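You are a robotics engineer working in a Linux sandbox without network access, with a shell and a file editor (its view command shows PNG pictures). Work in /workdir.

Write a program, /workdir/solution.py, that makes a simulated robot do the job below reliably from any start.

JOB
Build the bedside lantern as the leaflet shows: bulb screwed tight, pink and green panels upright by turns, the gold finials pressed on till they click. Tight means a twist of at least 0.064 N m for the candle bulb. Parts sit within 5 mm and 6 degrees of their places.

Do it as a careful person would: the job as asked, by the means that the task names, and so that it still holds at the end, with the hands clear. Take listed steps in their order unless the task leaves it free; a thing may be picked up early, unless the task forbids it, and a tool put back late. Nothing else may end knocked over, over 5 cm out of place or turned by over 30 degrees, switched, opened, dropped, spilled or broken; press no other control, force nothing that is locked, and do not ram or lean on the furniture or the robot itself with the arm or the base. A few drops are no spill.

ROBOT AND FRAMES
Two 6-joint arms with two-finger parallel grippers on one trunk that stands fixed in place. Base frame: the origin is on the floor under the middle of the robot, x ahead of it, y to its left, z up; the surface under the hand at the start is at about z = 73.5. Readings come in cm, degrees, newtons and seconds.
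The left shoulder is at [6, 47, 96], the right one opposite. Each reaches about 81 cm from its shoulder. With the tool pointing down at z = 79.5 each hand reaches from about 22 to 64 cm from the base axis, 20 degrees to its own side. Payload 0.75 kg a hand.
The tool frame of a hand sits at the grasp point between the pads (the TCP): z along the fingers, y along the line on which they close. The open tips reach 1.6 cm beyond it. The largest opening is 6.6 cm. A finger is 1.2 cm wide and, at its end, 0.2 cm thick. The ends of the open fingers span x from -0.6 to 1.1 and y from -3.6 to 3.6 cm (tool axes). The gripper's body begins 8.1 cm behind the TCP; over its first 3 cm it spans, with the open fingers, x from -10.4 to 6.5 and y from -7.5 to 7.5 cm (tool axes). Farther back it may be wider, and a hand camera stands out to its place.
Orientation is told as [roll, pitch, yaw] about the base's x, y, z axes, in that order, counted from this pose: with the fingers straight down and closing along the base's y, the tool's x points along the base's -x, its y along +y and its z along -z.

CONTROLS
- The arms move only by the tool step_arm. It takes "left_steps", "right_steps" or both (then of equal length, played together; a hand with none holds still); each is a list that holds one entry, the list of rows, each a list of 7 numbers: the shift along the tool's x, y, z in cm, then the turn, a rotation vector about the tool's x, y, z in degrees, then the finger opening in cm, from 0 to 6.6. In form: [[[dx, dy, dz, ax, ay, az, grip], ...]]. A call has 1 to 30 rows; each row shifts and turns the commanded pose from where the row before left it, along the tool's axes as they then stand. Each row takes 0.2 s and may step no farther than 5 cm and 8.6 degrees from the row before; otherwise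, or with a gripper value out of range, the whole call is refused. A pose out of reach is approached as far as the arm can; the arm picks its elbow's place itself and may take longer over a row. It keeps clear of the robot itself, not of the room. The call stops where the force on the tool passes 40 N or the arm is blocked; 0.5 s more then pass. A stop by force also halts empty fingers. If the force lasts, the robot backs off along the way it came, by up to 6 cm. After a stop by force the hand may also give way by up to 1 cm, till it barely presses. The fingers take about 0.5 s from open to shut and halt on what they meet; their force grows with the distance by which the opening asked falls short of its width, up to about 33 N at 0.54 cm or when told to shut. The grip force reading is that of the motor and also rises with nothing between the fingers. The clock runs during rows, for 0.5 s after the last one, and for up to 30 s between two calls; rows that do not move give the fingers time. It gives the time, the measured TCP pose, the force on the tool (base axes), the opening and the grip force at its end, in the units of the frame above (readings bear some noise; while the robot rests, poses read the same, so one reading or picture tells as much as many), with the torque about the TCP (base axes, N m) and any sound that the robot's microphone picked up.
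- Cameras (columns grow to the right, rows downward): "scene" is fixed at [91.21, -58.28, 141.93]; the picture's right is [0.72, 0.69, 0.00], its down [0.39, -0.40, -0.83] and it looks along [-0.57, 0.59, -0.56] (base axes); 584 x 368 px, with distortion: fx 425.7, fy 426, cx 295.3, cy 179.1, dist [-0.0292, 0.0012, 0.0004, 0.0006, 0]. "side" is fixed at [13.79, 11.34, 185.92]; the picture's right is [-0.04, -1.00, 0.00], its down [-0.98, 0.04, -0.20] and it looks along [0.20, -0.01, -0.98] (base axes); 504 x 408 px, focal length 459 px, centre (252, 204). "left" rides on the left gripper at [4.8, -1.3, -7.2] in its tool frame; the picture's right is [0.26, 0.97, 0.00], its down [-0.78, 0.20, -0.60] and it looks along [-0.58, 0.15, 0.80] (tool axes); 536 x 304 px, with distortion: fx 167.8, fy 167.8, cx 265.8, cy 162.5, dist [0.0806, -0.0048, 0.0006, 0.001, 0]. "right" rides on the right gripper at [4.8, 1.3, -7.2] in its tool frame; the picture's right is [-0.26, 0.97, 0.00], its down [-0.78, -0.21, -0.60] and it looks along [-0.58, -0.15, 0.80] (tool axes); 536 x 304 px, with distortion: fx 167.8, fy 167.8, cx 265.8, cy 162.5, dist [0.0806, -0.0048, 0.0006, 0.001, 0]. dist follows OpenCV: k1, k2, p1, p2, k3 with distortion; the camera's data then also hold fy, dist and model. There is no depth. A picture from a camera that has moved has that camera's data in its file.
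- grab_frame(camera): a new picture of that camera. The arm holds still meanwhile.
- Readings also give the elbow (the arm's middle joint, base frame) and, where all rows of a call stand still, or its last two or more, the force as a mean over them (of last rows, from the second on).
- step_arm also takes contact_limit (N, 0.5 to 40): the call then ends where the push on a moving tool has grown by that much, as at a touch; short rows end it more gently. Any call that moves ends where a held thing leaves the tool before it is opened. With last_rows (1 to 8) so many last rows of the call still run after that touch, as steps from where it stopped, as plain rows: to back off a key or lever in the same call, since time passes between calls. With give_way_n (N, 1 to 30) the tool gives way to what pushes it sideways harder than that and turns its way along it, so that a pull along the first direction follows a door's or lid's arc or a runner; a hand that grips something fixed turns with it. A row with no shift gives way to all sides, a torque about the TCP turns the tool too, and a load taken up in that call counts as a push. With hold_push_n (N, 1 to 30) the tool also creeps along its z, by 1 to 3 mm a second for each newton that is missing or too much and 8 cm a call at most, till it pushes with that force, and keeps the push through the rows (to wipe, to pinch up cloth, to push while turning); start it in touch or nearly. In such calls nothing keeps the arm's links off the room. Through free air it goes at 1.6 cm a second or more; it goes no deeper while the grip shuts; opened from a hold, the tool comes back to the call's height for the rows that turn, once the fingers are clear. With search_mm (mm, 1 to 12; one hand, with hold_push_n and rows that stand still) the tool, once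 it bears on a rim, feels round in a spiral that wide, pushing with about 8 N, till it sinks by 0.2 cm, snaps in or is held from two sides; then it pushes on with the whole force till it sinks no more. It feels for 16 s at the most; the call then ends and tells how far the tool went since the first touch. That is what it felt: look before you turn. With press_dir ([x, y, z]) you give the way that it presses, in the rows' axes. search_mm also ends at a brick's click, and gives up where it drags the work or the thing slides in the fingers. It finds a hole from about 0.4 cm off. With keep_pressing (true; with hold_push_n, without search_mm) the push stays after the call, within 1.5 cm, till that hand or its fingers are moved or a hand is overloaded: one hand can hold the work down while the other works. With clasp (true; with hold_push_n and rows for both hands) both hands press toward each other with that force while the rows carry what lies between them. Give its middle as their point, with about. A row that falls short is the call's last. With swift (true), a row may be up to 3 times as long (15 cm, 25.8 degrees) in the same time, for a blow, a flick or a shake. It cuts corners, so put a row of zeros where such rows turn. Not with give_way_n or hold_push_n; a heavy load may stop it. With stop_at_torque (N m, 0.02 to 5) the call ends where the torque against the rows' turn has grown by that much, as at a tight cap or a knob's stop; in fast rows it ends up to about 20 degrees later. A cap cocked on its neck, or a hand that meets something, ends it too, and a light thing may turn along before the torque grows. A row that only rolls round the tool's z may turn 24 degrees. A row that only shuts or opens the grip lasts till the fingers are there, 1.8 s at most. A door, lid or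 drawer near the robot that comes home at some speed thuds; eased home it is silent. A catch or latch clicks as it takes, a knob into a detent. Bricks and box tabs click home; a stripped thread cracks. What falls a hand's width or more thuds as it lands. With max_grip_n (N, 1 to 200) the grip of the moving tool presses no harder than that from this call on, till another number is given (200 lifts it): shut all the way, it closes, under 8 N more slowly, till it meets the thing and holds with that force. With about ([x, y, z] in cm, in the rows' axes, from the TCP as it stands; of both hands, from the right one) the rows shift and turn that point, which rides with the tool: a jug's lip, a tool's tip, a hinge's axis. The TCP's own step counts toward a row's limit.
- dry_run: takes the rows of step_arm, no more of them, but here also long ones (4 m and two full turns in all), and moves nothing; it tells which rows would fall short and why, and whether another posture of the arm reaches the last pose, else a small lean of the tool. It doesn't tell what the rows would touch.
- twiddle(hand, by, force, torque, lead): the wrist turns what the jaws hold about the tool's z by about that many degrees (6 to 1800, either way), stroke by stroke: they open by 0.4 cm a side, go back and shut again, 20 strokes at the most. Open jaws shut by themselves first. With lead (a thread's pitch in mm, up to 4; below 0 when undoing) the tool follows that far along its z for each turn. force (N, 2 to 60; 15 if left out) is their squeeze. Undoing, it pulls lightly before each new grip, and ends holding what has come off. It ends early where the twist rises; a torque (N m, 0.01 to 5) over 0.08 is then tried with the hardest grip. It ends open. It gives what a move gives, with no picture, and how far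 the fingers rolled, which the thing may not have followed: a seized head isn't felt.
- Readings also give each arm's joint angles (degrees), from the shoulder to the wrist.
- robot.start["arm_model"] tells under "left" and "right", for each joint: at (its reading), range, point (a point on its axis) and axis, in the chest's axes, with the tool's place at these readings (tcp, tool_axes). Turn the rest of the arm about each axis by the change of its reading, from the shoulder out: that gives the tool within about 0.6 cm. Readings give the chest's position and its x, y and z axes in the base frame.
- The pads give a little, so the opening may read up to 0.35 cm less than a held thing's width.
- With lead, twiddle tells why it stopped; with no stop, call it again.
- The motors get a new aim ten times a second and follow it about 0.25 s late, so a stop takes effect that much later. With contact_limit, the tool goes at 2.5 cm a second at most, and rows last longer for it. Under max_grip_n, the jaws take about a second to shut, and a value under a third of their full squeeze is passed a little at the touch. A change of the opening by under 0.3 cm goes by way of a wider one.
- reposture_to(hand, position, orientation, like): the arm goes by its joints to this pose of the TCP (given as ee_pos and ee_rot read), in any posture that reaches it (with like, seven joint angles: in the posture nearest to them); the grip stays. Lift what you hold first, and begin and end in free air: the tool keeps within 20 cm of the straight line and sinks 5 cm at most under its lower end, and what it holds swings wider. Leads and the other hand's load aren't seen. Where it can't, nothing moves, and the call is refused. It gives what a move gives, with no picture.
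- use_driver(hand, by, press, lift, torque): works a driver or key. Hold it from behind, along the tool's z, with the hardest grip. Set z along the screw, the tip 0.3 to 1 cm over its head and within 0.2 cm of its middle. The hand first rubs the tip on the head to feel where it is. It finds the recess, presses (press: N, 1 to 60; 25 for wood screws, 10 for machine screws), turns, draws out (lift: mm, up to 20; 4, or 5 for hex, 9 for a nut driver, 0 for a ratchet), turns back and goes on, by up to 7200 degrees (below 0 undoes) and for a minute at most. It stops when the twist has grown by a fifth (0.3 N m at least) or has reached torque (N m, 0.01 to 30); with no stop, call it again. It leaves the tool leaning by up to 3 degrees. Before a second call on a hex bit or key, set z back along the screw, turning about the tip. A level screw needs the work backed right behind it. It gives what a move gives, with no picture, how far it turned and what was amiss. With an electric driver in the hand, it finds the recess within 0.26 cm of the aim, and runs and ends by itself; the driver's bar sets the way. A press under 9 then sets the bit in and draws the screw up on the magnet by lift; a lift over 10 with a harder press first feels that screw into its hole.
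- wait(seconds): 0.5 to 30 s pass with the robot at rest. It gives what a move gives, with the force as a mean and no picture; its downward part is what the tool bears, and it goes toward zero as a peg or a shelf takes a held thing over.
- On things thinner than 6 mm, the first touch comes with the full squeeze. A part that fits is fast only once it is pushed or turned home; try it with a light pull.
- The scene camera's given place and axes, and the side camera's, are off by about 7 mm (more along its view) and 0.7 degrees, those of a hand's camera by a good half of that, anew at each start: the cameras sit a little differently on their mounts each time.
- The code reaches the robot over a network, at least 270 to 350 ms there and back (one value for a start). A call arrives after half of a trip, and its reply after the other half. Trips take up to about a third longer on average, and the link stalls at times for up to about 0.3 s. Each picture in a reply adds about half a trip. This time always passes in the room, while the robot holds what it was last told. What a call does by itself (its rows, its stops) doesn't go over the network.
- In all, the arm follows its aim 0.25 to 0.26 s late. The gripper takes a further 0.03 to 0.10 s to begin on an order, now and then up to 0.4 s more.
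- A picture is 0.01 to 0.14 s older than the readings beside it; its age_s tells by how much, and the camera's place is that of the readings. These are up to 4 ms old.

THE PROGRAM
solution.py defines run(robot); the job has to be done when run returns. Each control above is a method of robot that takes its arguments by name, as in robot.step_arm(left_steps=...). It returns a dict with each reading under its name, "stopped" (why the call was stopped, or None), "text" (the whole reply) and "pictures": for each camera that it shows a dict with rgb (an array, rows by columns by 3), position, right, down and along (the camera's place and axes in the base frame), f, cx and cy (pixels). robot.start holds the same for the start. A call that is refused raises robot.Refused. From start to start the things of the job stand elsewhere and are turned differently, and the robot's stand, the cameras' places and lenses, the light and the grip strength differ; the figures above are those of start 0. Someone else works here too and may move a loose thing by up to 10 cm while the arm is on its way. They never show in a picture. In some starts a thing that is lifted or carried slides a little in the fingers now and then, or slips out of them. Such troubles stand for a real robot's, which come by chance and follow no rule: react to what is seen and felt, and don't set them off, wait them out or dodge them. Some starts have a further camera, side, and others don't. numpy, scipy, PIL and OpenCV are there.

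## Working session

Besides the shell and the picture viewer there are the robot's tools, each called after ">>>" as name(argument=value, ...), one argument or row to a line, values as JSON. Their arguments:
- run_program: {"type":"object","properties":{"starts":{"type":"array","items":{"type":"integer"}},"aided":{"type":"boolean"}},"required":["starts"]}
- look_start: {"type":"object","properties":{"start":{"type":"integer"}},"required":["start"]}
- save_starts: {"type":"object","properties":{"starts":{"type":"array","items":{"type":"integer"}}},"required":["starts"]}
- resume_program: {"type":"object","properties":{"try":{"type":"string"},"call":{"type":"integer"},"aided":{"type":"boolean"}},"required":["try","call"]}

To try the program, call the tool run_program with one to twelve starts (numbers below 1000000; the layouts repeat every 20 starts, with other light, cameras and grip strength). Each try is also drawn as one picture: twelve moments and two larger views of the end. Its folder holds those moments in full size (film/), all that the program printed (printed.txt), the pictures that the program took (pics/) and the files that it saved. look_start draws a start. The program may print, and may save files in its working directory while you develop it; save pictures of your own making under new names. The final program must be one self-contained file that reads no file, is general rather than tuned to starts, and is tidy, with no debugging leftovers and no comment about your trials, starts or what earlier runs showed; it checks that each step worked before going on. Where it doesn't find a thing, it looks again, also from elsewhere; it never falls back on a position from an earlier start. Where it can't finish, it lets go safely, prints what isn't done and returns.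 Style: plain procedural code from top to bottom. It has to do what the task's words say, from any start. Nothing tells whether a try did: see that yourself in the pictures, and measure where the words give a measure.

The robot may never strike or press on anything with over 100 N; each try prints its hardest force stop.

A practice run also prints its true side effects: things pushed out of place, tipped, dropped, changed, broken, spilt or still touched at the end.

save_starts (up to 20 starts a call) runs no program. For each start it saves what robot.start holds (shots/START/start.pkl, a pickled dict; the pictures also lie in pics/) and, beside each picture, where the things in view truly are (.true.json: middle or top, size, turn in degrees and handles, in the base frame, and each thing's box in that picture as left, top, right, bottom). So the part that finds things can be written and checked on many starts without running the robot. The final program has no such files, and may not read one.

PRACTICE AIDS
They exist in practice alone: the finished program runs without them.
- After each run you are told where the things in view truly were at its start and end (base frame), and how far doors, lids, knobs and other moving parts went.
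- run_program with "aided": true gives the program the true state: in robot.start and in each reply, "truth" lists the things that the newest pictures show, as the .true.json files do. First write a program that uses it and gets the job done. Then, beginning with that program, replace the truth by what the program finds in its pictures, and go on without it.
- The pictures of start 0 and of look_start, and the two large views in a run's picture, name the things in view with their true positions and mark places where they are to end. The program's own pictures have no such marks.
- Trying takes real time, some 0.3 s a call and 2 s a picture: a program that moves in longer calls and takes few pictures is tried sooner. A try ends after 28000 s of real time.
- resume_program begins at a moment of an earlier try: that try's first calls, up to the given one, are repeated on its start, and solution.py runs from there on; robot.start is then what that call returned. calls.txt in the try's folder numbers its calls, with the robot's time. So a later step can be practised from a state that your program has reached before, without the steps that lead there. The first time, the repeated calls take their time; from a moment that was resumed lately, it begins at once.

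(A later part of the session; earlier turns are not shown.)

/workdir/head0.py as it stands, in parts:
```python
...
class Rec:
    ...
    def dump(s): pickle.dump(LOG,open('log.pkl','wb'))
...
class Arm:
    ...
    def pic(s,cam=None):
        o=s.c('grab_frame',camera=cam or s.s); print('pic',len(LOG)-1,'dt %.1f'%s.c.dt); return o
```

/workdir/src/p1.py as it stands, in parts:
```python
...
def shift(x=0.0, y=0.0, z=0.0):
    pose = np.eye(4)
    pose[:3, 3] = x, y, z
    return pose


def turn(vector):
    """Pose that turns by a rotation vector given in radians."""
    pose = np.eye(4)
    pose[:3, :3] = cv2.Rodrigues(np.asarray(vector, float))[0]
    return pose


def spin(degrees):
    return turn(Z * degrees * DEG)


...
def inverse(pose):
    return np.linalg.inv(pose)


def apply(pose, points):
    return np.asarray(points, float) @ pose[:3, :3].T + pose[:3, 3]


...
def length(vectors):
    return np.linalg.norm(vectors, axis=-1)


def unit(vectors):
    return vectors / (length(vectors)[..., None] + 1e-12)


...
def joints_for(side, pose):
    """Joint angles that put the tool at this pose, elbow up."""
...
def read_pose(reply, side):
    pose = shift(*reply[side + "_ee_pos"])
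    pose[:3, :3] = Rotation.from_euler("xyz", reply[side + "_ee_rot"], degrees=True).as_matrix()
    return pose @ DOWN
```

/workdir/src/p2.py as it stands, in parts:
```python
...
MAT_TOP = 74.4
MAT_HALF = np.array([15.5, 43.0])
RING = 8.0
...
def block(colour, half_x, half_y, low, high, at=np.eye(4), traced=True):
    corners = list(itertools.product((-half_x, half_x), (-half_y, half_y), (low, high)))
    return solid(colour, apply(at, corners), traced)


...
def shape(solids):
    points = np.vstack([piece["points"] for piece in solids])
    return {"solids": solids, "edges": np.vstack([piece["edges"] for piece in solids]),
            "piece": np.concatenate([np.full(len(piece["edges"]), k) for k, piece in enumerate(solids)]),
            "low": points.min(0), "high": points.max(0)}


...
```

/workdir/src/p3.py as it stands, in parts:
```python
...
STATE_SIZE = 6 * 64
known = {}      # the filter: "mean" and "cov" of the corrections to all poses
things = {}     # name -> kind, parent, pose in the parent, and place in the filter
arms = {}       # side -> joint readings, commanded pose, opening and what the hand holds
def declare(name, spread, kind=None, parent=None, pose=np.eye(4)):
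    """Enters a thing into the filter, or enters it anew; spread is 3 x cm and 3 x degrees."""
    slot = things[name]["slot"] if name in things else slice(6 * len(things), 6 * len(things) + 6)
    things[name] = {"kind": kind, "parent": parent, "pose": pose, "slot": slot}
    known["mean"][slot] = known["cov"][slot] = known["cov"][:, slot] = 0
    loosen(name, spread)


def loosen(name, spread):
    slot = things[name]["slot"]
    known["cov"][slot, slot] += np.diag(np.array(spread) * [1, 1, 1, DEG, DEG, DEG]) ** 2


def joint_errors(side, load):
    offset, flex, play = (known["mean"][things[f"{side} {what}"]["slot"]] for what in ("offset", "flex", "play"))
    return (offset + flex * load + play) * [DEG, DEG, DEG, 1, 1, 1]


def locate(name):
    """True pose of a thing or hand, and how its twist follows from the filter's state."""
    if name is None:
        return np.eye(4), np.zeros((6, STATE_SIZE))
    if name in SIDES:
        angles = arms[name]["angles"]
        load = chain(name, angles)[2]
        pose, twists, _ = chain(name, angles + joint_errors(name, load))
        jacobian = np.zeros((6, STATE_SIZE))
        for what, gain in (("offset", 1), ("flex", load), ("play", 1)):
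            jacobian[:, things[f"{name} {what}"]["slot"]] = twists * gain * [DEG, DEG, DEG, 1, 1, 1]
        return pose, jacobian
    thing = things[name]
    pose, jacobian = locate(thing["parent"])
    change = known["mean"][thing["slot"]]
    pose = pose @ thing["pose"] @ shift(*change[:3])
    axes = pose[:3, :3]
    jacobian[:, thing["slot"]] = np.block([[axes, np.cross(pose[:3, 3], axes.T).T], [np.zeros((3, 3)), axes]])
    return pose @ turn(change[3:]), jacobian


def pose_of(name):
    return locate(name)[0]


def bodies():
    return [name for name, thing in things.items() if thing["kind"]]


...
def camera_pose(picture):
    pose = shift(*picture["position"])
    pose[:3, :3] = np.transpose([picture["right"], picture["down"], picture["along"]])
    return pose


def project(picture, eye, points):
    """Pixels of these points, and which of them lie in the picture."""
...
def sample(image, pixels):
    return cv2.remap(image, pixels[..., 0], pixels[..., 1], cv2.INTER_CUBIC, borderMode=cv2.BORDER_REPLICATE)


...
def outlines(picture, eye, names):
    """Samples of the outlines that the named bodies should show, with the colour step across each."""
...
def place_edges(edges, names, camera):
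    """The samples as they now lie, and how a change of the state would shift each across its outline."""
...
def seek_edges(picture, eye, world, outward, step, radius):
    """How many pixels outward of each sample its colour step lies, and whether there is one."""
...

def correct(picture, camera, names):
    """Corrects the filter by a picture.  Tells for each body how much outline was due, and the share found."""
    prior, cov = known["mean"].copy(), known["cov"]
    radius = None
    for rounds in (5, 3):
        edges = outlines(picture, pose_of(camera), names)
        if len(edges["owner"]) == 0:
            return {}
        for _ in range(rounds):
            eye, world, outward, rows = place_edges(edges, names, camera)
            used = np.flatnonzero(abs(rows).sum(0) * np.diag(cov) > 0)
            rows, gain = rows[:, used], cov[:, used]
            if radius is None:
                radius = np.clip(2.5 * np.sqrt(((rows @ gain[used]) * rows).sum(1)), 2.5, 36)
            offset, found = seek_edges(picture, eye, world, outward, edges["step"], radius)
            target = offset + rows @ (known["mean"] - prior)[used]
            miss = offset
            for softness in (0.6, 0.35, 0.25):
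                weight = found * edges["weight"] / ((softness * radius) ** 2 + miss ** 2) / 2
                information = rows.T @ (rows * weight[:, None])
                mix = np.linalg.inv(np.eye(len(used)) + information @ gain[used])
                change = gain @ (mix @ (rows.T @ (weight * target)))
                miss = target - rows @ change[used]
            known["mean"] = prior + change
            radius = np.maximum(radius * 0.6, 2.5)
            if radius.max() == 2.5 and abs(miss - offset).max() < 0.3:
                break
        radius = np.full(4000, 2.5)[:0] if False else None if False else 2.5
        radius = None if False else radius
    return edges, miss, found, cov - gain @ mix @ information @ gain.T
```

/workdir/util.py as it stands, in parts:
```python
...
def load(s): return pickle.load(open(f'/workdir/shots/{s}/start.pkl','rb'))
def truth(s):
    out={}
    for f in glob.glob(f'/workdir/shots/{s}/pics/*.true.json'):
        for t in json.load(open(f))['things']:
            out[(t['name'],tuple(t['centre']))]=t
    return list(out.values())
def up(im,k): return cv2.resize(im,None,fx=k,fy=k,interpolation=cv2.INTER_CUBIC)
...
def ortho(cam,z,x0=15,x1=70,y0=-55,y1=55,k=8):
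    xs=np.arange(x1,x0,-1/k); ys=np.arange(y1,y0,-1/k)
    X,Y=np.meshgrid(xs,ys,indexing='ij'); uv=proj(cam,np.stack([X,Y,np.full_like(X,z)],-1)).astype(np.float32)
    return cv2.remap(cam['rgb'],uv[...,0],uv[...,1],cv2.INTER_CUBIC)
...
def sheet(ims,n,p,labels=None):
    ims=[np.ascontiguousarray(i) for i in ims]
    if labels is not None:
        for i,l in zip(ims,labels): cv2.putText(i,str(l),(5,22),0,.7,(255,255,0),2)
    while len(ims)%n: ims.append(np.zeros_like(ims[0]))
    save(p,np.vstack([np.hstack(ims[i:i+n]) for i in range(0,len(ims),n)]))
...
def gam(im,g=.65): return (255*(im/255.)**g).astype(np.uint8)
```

```bash
cd /workdir/src && python - <<'E'
s=open('p3.py').read()
s=s[:s.index('def correct(')]
s=s.replace("np.diag(np.array(spread) * [1, 1, 1, DEG, DEG, DEG]) ** 2","np.diag(spread) ** 2")
s=s.replace("(offset + flex * load + play) * [DEG, DEG, DEG, 1, 1, 1]","(offset + flex * load + play) * DEG")
s=s.replace("twists * gain * [DEG, DEG, DEG, 1, 1, 1]","twists * gain * DEG")
s=s.replace("np.block([[axes, np.cross(pose[:3, 3], axes.T).T], [np.zeros((3, 3)), axes]])","np.block([[axes, np.cross(pose[:3, 3], axes.T).T * DEG], [0 * axes, axes * DEG]])")
s=s.replace("turn(change[3:]), jacobian","turn(change[3:] * DEG), jacobian")
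s+='''def correct(picture, camera, names):
    """Corrects the filter by a picture, seeking the outlines widely at first and then ever more narrowly."""
    prior, cov = known["mean"].copy(), known["cov"]
    drift = np.inf
    for scale in (2.5, 1.6, 1.0, 0.6, 0.35, 0.2, 0, 0, 0):
        if drift > 1.5:
            edges, drift = outlines(picture, pose_of(camera), names), 0
        if len(edges["owner"]) == 0:
            return {}
        eye, world, outward, rows = place_edges(edges, names, camera)
        used = np.flatnonzero(abs(rows).sum(0) * np.diag(cov) > 0)
        rows, gain = rows[:, used], cov[:, used]
        radius = np.clip(scale * np.sqrt(abs((rows @ gain[used]) * rows).sum(1)), 2.5, 36)
        offset, found = seek_edges(picture, eye, world, outward, edges["step"], radius)
        target, miss = offset + rows @ (known["mean"] - prior)[used], offset
        for softness in (0.6, 0.35, 0.25):
            weight = found * edges["weight"] / ((softness * radius) ** 2 + miss ** 2) / 2
            information = rows.T @ (rows * weight[:, None])
            mix = gain @ np.linalg.inv(np.eye(len(used)) + information @ gain[used])
            change = mix @ (rows.T @ (weight * target))
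            miss = target - rows @ change[used]
        known["mean"] = prior + change
        moved = np.percentile(abs(miss - offset), 99)
        drift += moved
        if radius.max() == 2.5 and moved < 0.25:
            break
    cov = cov - mix @ information @ gain.T
    known["cov"] = (cov + cov.T) / 2
    edges["miss"], edges["found"] = miss, found
    good = edges["weight"] * found * (abs(miss) < 1.2)
    due, met = (np.bincount(edges["owner"], amount, len(names)) for amount in (edges["weight"], good))
    known["edges"] = edges, names
    return {name: (due[k], met[k] / due[k]) for k, name in enumerate(names) if due[k] > 0}


def prepare(picture):
    """Adds the colour differences to a picture, scaled by the brightness around each pixel."""
    rgb = cv2.GaussianBlur(picture["rgb"].astype(np.float32), (0, 0), 0.5)
    return {**picture, "chroma": rgb @ CHROMA.T}


def take_readings(reply):
    for side in SIDES:
        arm = arms[side]
        arm["read"] = read_pose(reply, side)
        arm["opening"] = reply[side + "_opening"]
        arm["force"] = np.array(reply[side + "_contact_force"])
        set_angles(side, joints_for(side, arm["read"]))
        for sign, mark in ((-1, "-"), (1, "+")):
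            things[f"{side} finger{mark}"]["pose"] = shift(0, sign * arm["opening"] / 2)


def set_angles(side, angles):
    """Takes new joint readings; the play that was measured in the joints fades as they move."""
    arm, slot = arms[side], things[side + " play"]["slot"]
    kept = np.exp(-abs(angles - arm.get("angles", angles)).max() / (FADE * DEG))
    arm["angles"] = angles
    known["mean"][slot] *= kept
    known["cov"][slot] *= kept
    known["cov"][:, slot] *= kept
    loosen(side + " play", PLAY * np.sqrt(1 - kept ** 2))


PLAY = np.array([0.15, 0.15, 0.15, 0.2, 0.2, 0.2])
FADE = 10


def set_up(start):
    things.clear()
    known.update(mean=np.zeros(STATE_SIZE), cov=np.zeros((STATE_SIZE, STATE_SIZE)))
    for side in SIDES:
        arms[side] = {"held": None}
        declare(side + " offset", [0.6, 0.6, 0.8, 2, 2, 3])
        declare(side + " flex", [0, 0.5, 0.5, 2, 2, 0])
        declare(side + " play", PLAY)
        mount = inverse(read_pose(start, side)) @ camera_pose(start["pictures"][side])
        declare(side + " camera", [0.35, 0.35, 0.45, 0.4, 0.4, 0.4], parent=side, pose=mount)
        for mark in "-+":
            declare(f"{side} finger{mark}", [0, 0.02, 0, 0, 0, 0], "finger" + mark, side)
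    for name, picture in start["pictures"].items():
        if name not in SIDES:
            declare(name + " camera", [0.7, 0.7, 1.5, 0.7, 0.7, 0.7], pose=camera_pose(picture))
    take_readings(start)


'''
open('p3.py','w').write(s)
E
cd /workdir && cat > dev.py <<'E'
import sys,time
from util import load,truth,log,pic,sheet,save,up,gam,ortho,virt
import pickle,glob
for f in sorted(glob.glob('/workdir/src/p[0-9].py')): exec(compile(open(f).read(),f,'exec'))
np.set_printoptions(precision=2,suppress=True,linewidth=190)
KIND={'lantern base':'base','lantern post':'post','plum blossom panel':'pink','bamboo panel':'green','gold finial':'finial','lantern crown':'crown'}
def overlay(picture,camera,k=2,box=None,g=.65,names=None):
    names=names or bodies(); e=outlines(picture,pose_of(camera),names)
    eye,world,outward,rows=place_edges(e,names,camera)
    im=gam(up(picture['rgb'],k),g).copy()
    if len(world):
        off,found=seek_edges(picture,eye,world,outward,e['step'],np.full(len(world),2.5))
        for u,o,f in zip(project(picture,eye,world)[0],off,found):
            col=(0,255,0) if f and abs(o)<.6 else (255,255,0) if f and o>0 else (0,200,255) if f else (255,0,255)
            cv2.circle(im,(int((u[0]+.5)*k*8-4),int((u[1]+.5)*k*8-4)),6,col,-1,cv2.LINE_AA,3)
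    return im if box is None else im[box[1]*k:box[3]*k,box[0]*k:box[2]*k]
def from_truth(s,sp=.05):
    n={}
    for t in truth(s):
        k=KIND[t['name']]; n[k]=n.get(k,0)+1; name=k if k in('base','crown') else f'{k} {n[k]}'
        yaw=t['yaw']+(0 if k in('base','crown') else 0)
        P=shift(*t['centre'][:2],t['foot_top_z'][0])@spin(yaw)
        declare(name,[sp,sp,0,0,0,.7 if k not in('post','finial') else 0],k,None,P)
        if k=='post': declare(f'cup {n[k]}',[sp,sp,0,0,0,0],'cup',None,P)
        if k in('pink','green'): declare(f'stand {k} {n[k]}',[sp,sp,0,0,0,.7],'stand',None,P)
E
cat > t.py <<'E'
from dev import *
ims=[]
for s in (3,13):
  d=load(s); set_up(d); from_truth(s)
  b=pose_of('base')
  for cam in ('side','scene'):
    p=prepare(d['pictures'][cam]); t=time.time(); r=correct(p,cam+' camera',[n for n in bodies() if 'finger' not in n]); print(time.time()-t,known['mean'][things[cam+' camera']['slot']],{k:np.round(v,1).tolist() for k,v in r.items() if k[0] in 'bc'})
    e=pose_of(cam+' camera'); c=dict(p,position=e[:3,3],right=e[:3,0],down=e[:3,1],along=e[:3,2])
    im=ortho(c,74.4,b[0,3]-20,b[0,3]+30,b[1,3]-60,b[1,3]+50,8)
    for x in range(0,im.shape[1],80): cv2.line(im,(x,0),(x,8),(255,255,0))
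    ims.append(im)
sheet(ims,2,'v/a.png')
E
python t.py
```

```text
0.17304182052612305 [-0.21 -0.08 -0.21  0.02 -0.12 -0.19] {'base': [58.8, 1.0], 'cup 1': [2.3, 0.7], 'cup 2': [3.2, 1.0], 'cup 3': [2.8, 1.0], 'cup 4': [3.3, 1.0], 'cup 5': [3.4, 1.0], 'cup 6': [3.1, 1.0], 'crown': [125.0, 0.8]}
0.14734268188476562 [0.03 0.   0.21 0.26 0.03 0.19] {'base': [53.4, 1.0], 'cup 1': [4.0, 1.0], 'cup 2': [3.0, 0.9], 'cup 3': [4.0, 1.0], 'cup 4': [2.5, 1.0], 'cup 5': [3.8, 1.0], 'cup 6': [2.1, 0.4], 'crown': [121.1, 1.0]}
0.13873720169067383 [-0.26  0.1   0.15  0.45  0.23  0.25] {'base': [46.2, 0.9], 'cup 1': [2.1, 1.0], 'cup 2': [2.2, 1.0], 'cup 3': [1.7, 1.0], 'cup 4': [1.9, 1.0], 'cup 5': [0.6, 1.0], 'cup 6': [1.3, 1.0], 'crown': [107.2, 0.9]}
0.16371798515319824 [-1.   -0.92  0.26 -0.67  0.32 -0.47] {'base': [76.9, 0.8], 'cup 1': [6.5, 0.6], 'cup 2': [4.6, 0.3], 'cup 3': [3.5, 0.6], 'cup 4': [3.9, 0.6], 'cup 5': [3.8, 0.5], 'crown': [129.2, 0.9]}
```

View /workdir/v/a.png

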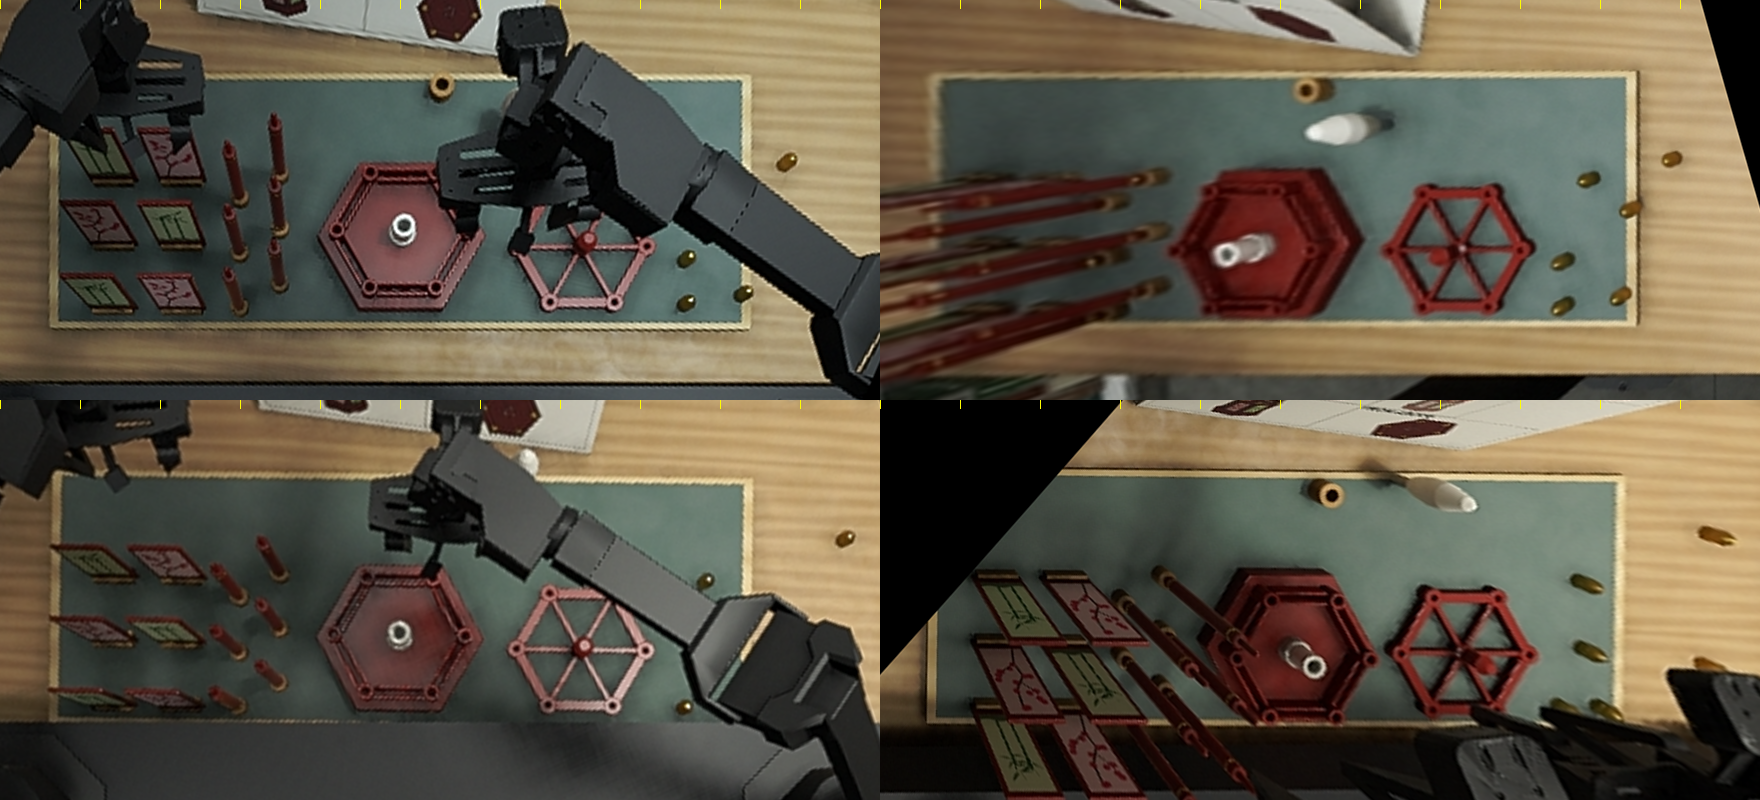

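```bash
cd /workdir && sed -i 's/MAT_HALF = np.array(\[15.5, 43.0\])/MAT_HALF = np.array([16.0, 43.6])/' src/p2.py && cat >> dev.py <<'E'
def at_picture(side,picture):
    T=camera_pose(picture)@inverse(things[side+' camera']['pose']); set_angles(side,joints_for(side,T))
def st(n): return known['mean'][things[n]['slot']]
def sd(n): return np.sqrt(np.diag(known['cov']))[things[n]['slot']]
E
cat > t1.py <<'E'
from dev import *
L=log('003'); d=L[0][2]; set_up(d); from_truth(13)
declare('mat',[1,1,0,0,0,1],'mat',None,shift(33.8,3,74.4))
declare('bulb',[1,1,0,0,0,0],'bulb',None,shift(50,-12,74.4))
for cam in ('side','scene'): print(correct(prepare(d['pictures'][cam]),cam+' camera',[n for n in bodies() if 'finger' not in n])['mat'],st('mat'),st('bulb'))
P={}
order=[i for i,l in enumerate(L) if l[0]=='grab_frame' and i>11]
for i in order:
    side=L[i][1]['camera']; take_readings(L[i-1][2]); p=prepare(pic(L,i)); at_picture(side,p)
    t=time.time(); e0=pose_of(side)
    r=correct(p,side+' camera',[n for n in bodies() if 'finger' not in n or side in n])
    dT=pose_of(side)[:3,3]-e0[:3,3]
    print(i,side[0],'%.2f'%(time.time()-t),'dTCP',dT,'play',st(side+' play'),' '.join('%s %.2f'%(k[:5],r[k][1]) for k in('mat','base','crown','bulb',side+' finger+') if k in r))
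    P[i]=(known['mean'].copy(),arms[side]['angles'],side,p,L[i-1][2])
for s in SIDES: print(s,'off',st(s+' offset'),sd(s+' offset'),'flex',st(s+' flex'),sd(s+' flex'),'mount',st(s+' camera'),sd(s+' camera'))
print(st('mat'),st('base'),st('crown'))
pickle.dump((P,things,known['cov']),open('t1.pkl','wb'))
E
python t1.py
```

```text
(np.float64(188.31135908020974), np.float64(0.6011384793204649)) [ 0.03 -0.05  0.    0.    0.   -0.71] [ 0.2  -0.02  0.    0.    0.    0.  ]
(np.float64(110.26270734688744), np.float64(0.9302298566289819)) [ 0.12  0.08  0.    0.    0.   -0.66] [-0.59  0.56  0.    0.    0.    0.  ]
13 l 0.26 dTCP [ 0.29  0.82 -0.27] play [-0.04  0.02 -0.   -0.    0.02  0.02] mat 0.95 base 0.74 crown 0.82 bulb 0.37 left  1.00
15 l 0.11 dTCP [ 0.21  0.01 -0.13] play [-0.13  0.06 -0.02  0.07 -0.12  0.03] mat 0.97 base 0.71 crown 0.75 left  1.00
17 l 0.09 dTCP [ 0.04 -0.07 -0.01] play [-0.05  0.   -0.05  0.11 -0.11 -0.11] mat 0.89 base 0.93 bulb 0.10 left  0.67
19 l 0.12 dTCP [-0.06 -0.11  0.05] play [ 0.04  0.1  -0.01  0.03 -0.07  0.1 ] mat 0.90 base 0.87 crown 0.86 left  1.00
21 l 0.05 dTCP [0.09 0.01 0.08] play [-0.07 -0.04 -0.04 -0.   -0.02  0.16] mat 0.95 base 0.83 crown 1.00 left  1.00
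23 l 0.13 dTCP [0.01 0.02 0.  ] play [ 0.02  0.   -0.03 -0.11  0.08  0.02] mat 0.97 base 0.75 crown 0.79 left  1.00
25 l 0.11 dTCP [-0.09  0.06  0.19] play [ 0.04 -0.09  0.11  0.02  0.08 -0.03] mat 0.91 base 0.69 crown 0.31 left  0.67
27 l 0.12 dTCP [-0.16 -0.11  0.22] play [ 0.12 -0.15 -0.04  0.18  0.15 -0.02] mat 0.89 base 0.85 crown 0.18 left  0.67
29 l 0.22 dTCP [ 0.04  0.18 -0.03] play [-0.05 -0.04  0.12 -0.08  0.19  0.12] mat 0.95 base 0.34 crown 0.22 left  0.67
31 l 0.09 dTCP [-0.18 -0.23  0.25] play [ 0.16 -0.12 -0.14  0.22  0.01  0.07] mat 0.82 base 0.82 crown 0.10 left  0.70
33 l 0.11 dTCP [-0.1  -0.01  0.03] play [ 0.16 -0.03 -0.08 -0.01  0.14  0.1 ] mat 0.90 base 0.69 crown 0.52 left  0.60
35 l 0.08 dTCP [-0.09 -0.07  0.14] play [ 0.04 -0.13 -0.02  0.21  0.07 -0.04] mat 0.95 base 0.80 crown 0.00 left  0.56
37 l 0.05 dTCP [-0.08 -0.04 -0.06] play [ 0.05  0.04  0.02  0.1  -0.02  0.18] mat 0.81 base 0.85 left  0.77
39 l 0.09 dTCP [-0.11 -0.11  0.08] play [ 0.13 -0.03 -0.06  0.1  -0.    0.02] mat 0.96 base 0.94 bulb 0.00 left  0.67
41 l 0.09 dTCP [ 0.02 -0.06 -0.1 ] play [-0.04  0.15 -0.06  0.15 -0.06  0.1 ] mat 0.98 base 0.82 bulb 0.08 left  0.56
43 l 0.08 dTCP [-0.03 -0.14  0.04] play [ 0.11  0.14 -0.2   0.13  0.05  0.01] mat 0.95 base 0.58 bulb 0.00 left  0.67
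45 l 0.11 dTCP [ 0.07  0.01 -0.03] play [-0.14  0.11 -0.1   0.14  0.01 -0.13] mat 1.00 base 0.67 bulb 0.00 left  0.44
47 l 0.07 dTCP [-0.03 -0.17  0.08] play [ 0.11  0.04 -0.18  0.22  0.08  0.03] mat 0.97 base 0.46 left  0.73
49 l 0.08 dTCP [ 0.01 -0.1  -0.02] play [ 0.14  0.11 -0.17  0.13  0.03  0.07] mat 1.00 base 0.33 left  0.59
51 l 0.08 dTCP [ 0.05 -0.11  0.05] play [ 0.12  0.07 -0.17  0.19  0.02  0.07] mat 0.97 left  0.80
53 l 0.16 dTCP [ 0.2   0.   -0.11] play [-0.07  0.31 -0.18 -0.19 -0.15  0.19] mat 0.95 base 0.78 crown 0.87 bulb 0.21 left  0.70
55 l 0.14 dTCP [ 0.09  0.01 -0.11] play [-0.06  0.27 -0.09 -0.15 -0.15  0.14] mat 0.96 base 0.57 crown 0.86 bulb 0.20 left  0.67
57 l 0.07 dTCP [ 0.03 -0.14 -0.03] play [ 0.09  0.1  -0.07  0.13 -0.14  0.04] mat 0.98 base 0.56 left  0.47
59 r 0.17 dTCP [-0.58  0.22 -0.07] play [-0.   -0.07  0.06  0.02 -0.02  0.02] mat 1.00 base 0.70 crown 0.86 bulb 0.42 right 0.73
61 r 0.08 dTCP [-0.07  0.04 -0.08] play [ 0.04  0.02  0.04 -0.03 -0.12  0.03] mat 0.98 base 0.57 crown 0.82 bulb 0.51 right 0.67
63 r 0.08 dTCP [-0.01  0.08 -0.16] play [ 0.1   0.23 -0.06 -0.15 -0.11  0.09] mat 0.98 base 0.42 crown 0.67 bulb 0.51 right 0.67
65 r 0.17 dTCP [ 0.11 -0.18 -0.19] play [-0.11  0.18  0.1  -0.23 -0.18  0.06] mat 0.96 base 0.44 crown 0.77 bulb 0.36 right 0.60
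67 r 0.14 dTCP [ 0.2  -0.12 -0.15] play [-0.21  0.15  0.   -0.14 -0.13  0.03] mat 0.81 base 0.53 crown 0.72 bulb 0.19 right 0.49
69 r 0.16 dTCP [-0.03  0.27 -0.28] play [ 0.29  0.48 -0.13 -0.14 -0.55 -0.  ] mat 0.67 base 0.00 crown 0.62 bulb 0.34 right 0.61
71 r 0.04 dTCP [ 0.06 -0.09 -0.15] play [-0.09  0.21  0.05 -0.14 -0.29 -0.01] mat 0.95 crown 0.79 right 0.67
73 r 0.05 dTCP [ 0.07  0.09 -0.01] play [-0.01  0.21 -0.11  0.05 -0.19 -0.04] mat 1.00 crown 0.24 right 0.67
75 r 0.03 dTCP [-0.03 -0.05 -0.1 ] play [-0.04  0.07  0.11  0.01 -0.12 -0.05] mat 0.92 crown 1.00 right 0.67
77 r 0.10 dTCP [-0.01 -0.17 -0.16] play [-0.08  0.05  0.11 -0.07  0.11  0.04] mat 0.93 base 0.47 bulb 0.52 right 0.67
79 r 0.08 dTCP [-0.1  -0.07  0.08] play [-0.05 -0.07  0.13  0.15  0.26 -0.08] mat 0.92 base 0.53 bulb 0.25 right 0.47
81 r 0.12 dTCP [ 0.17 -0.04 -0.07] play [-0.15  0.12 -0.11  0.01  0.04  0.  ] mat 0.89 base 0.64 right 0.63
83 r 0.11 dTCP [-0.06  0.12  0.03] play [-0.    0.09 -0.19  0.14  0.16  0.09] mat 0.99 base 0.45 right 0.44
85 r 0.20 dTCP [0.29 0.38 0.57] play [-0.1   0.06 -0.48  0.15  0.3  -0.05] mat 0.92 base 0.56 right 0.56
87 r 0.16 dTCP [ 0.07 -0.13  0.01] play [-0.14 -0.02 -0.02  0.07  0.24 -0.05] mat 0.93 base 0.74 bulb 0.14 right 0.69
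left off [-0.78  1.2  -1.47  0.42  3.    3.47] [0.04 0.15 0.18 0.06 0.08 0.1 ] flex [ 0.   -0.52 -0.29  0.35 -0.06  0.  ] [0.   0.19 0.48 1.94 1.96 0.  ] mount [-0.24 -0.48  0.34 -0.03  0.19 -0.17] [0.01 0.01 0.03 0.05 0.07 0.06]
right off [-0.08 -1.19  1.84  1.89 -2.56  3.21] [0.05 0.2  0.16 0.09 0.09 0.14] flex [ 0.    0.02  0.24 -0.27 -0.34  0.  ] [0.   0.27 0.45 1.98 1.64 0.  ] mount [-0.05 -0.43  0.41 -0.76  0.12  0.23] [0.02 0.01 0.03 0.05 0.08 0.06]
[-0.    0.14  0.    0.    0.   -0.63] [-0.06 -0.05  0.    0.    0.    0.15] [0.12 0.07 0.   0.   0.   0.36]
```

```bash
cd /workdir && cat >> dev.py <<'E'
def restore(f='t1.pkl'):
    P,th,cov=pickle.load(open(f,'rb')); set_up(log('003')[0][2]); things.update(th); known['cov']=cov; return P
def goto(P,i):
    m,a,side,p,rep=P[i]; take_readings(rep); known['mean']=m.copy(); arms[side]['angles']=a; return side,p
def zoom(p,camera,at,size=6,px=500,names=None,upv=Z,dots=True,g=.6):
    eye=pose_of(camera); at=np.array(at,float); a=at-eye[:3,3]; D=length(a); a=a/D; r=unit(np.cross(a,upv)); dn=np.cross(a,r)
    U,V=np.meshgrid(*[(np.arange(px)-px/2+.5)/px*size]*2)
    im=gam(sample(p['rgb'],project(p,eye,at+U[...,None]*r+V[...,None]*dn)[0]),g).copy()
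    if dots:
        names=names or bodies(); e=outlines(p,eye,names); _,W,O,_=place_edges(e,names,camera); W=W-eye[:3,3]; W=W/(W@a)[:,None]*D
        for w in W:
            u=np.array([w@r,w@dn])/size*px+px/2-.5
            if abs(u).max()<3000: cv2.circle(im,(int(u[0]*8),int(u[1]*8)),10,(0,255,0),-1,cv2.LINE_AA,3)
    return im
E
cat > t.py <<'E'
from dev import *
P=restore(); ims=[]
for i,n,at,sz in ((29,'base',[0,0,2],24),(35,'base',[0,0,3],10),(29,'base',[0,0,3],8),(81,'base',[0,0,3],12),(63,'crown',[0,0,1],22),(69,'crown',[0,0,2],8),(69,'crown',[0,-6,1],10),(67,'bulb',[0,0,4.5],12),(63,'bulb',[0,0,4.5],12),(79,'bulb',[0,0,4.5],12),(67,'base',[0,0,3],24),(71,'crown',[0,7,0],12)):
    side,p=goto(P,i); ims.append(zoom(p,side+' camera',apply(pose_of(n),at),sz,450))
sheet(ims,4,'v/a.png')
E
python t.py
```

```text
(no output)
```

View /workdir/v/a.png

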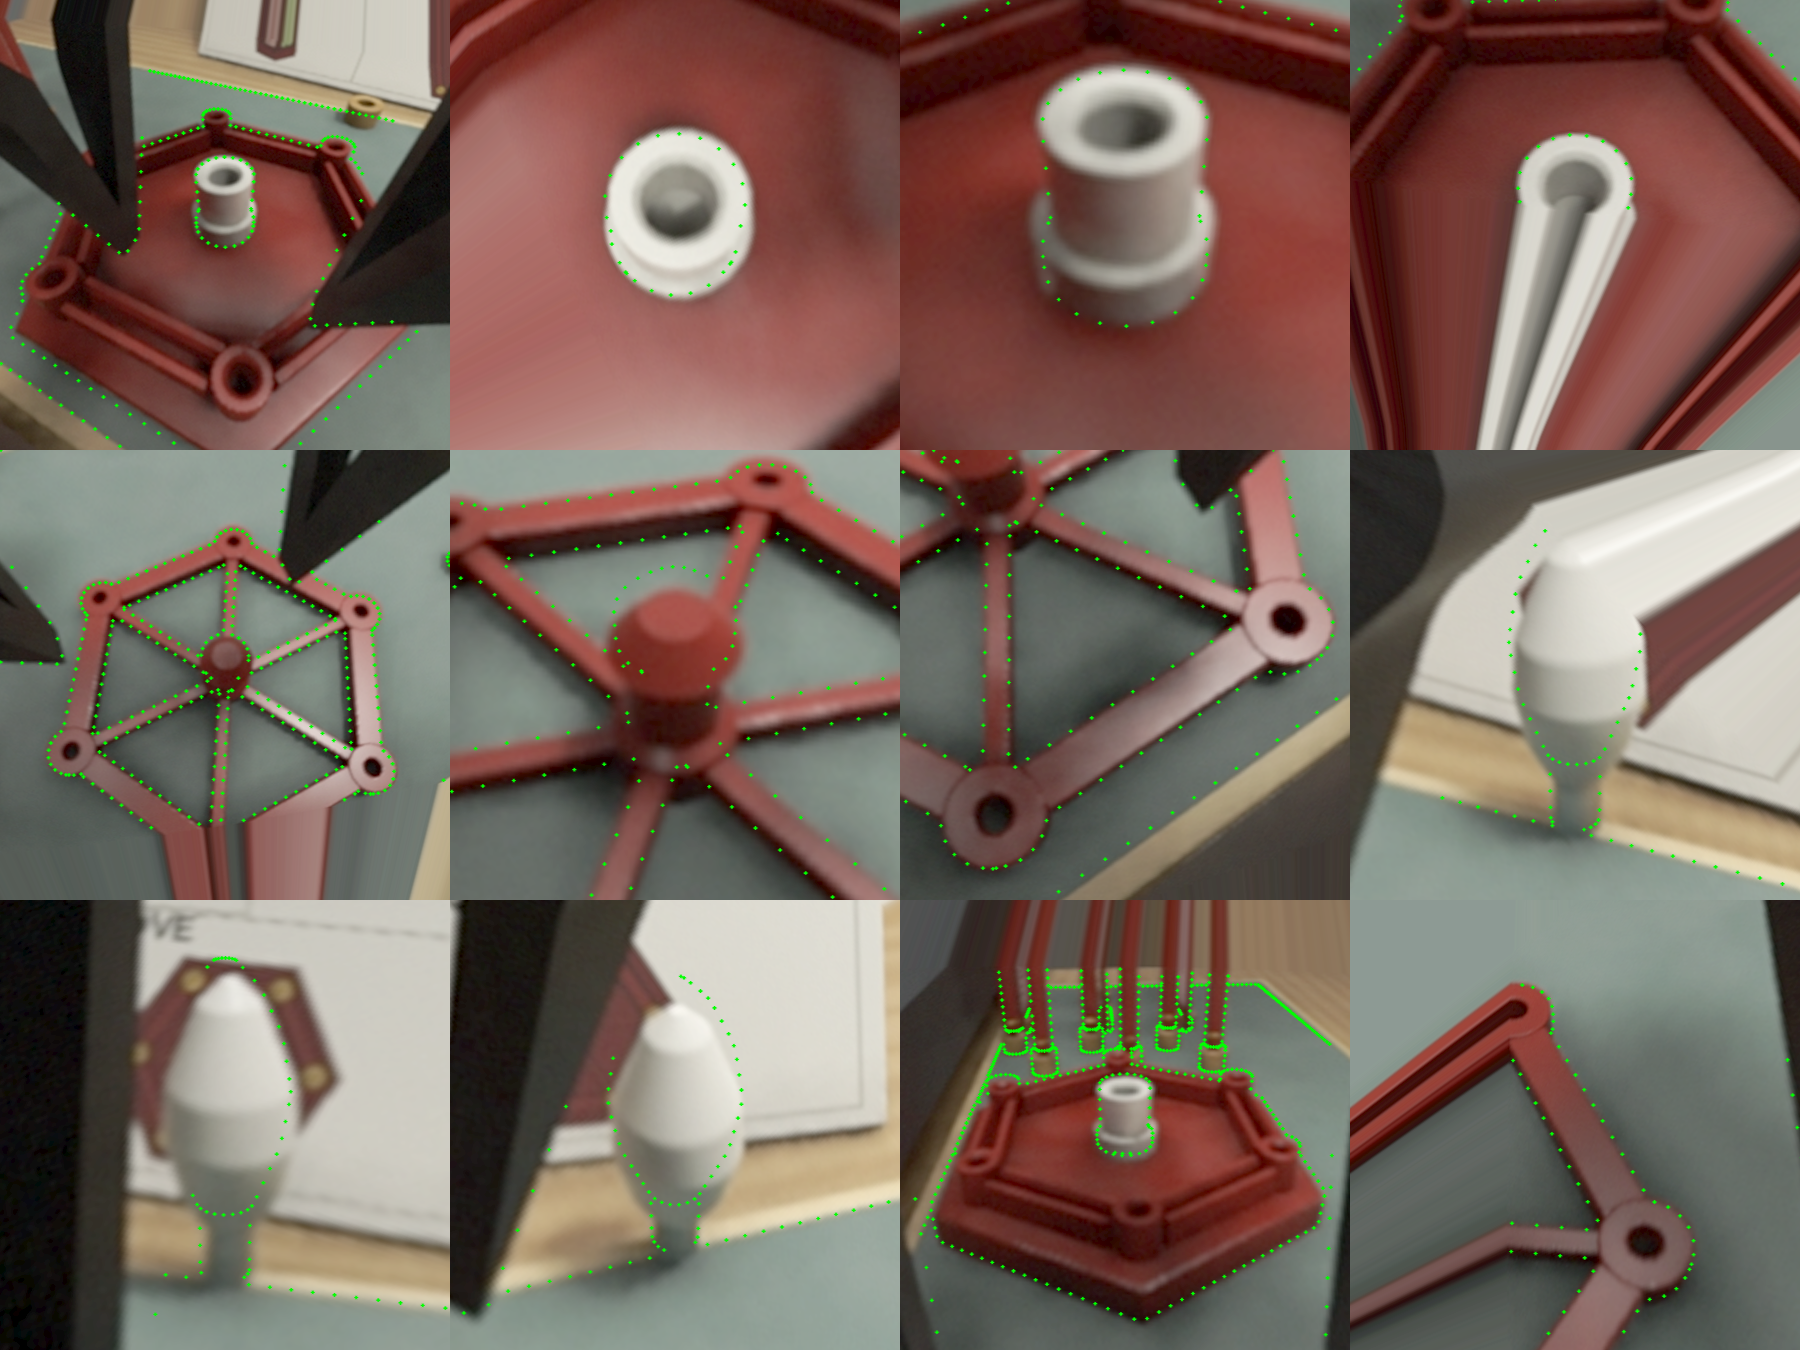

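```bash
cd /workdir && cat > t.py <<'E'
from dev import *
P=restore(); ims=[]
def near(kind,xy): return min([n for n in bodies() if things[n]['kind']==kind],key=lambda n:length(pose_of(n)[:2,3]-xy))
for i,n,at,sz in ((47,near('post',[37,18]),[0,0,13],8),(49,near('post',[37,18]),[0,0,13],8),(83,near('post',[37,18]),[0,0,8],19),(85,near('post',[30,18]),[0,0,3],8),(51,near('green',[28,30]),[0,0,8],16),(53,near('pink',[20,30]),[0,0,8],16),(49,near('pink',[36,30]),[0,0,6],14),(51,near('green',[36,39]),[0,0,6],14),(29,near('post',[30,18]),[0,0,2],7),(85,near('pink',[20,30]),[0,0,5],14),(69,near('finial',[20,-35]),[0,0,1.2],6),(63,near('finial',[20,-35]),[0,0,1.2],6)):
    side,p=goto(P,i); ims.append(zoom(p,side+' camera',apply(pose_of(n),at),sz,450,g=.5))
sheet(ims,4,'v/a.png')
E
python t.py
```

```text
(no output)
```

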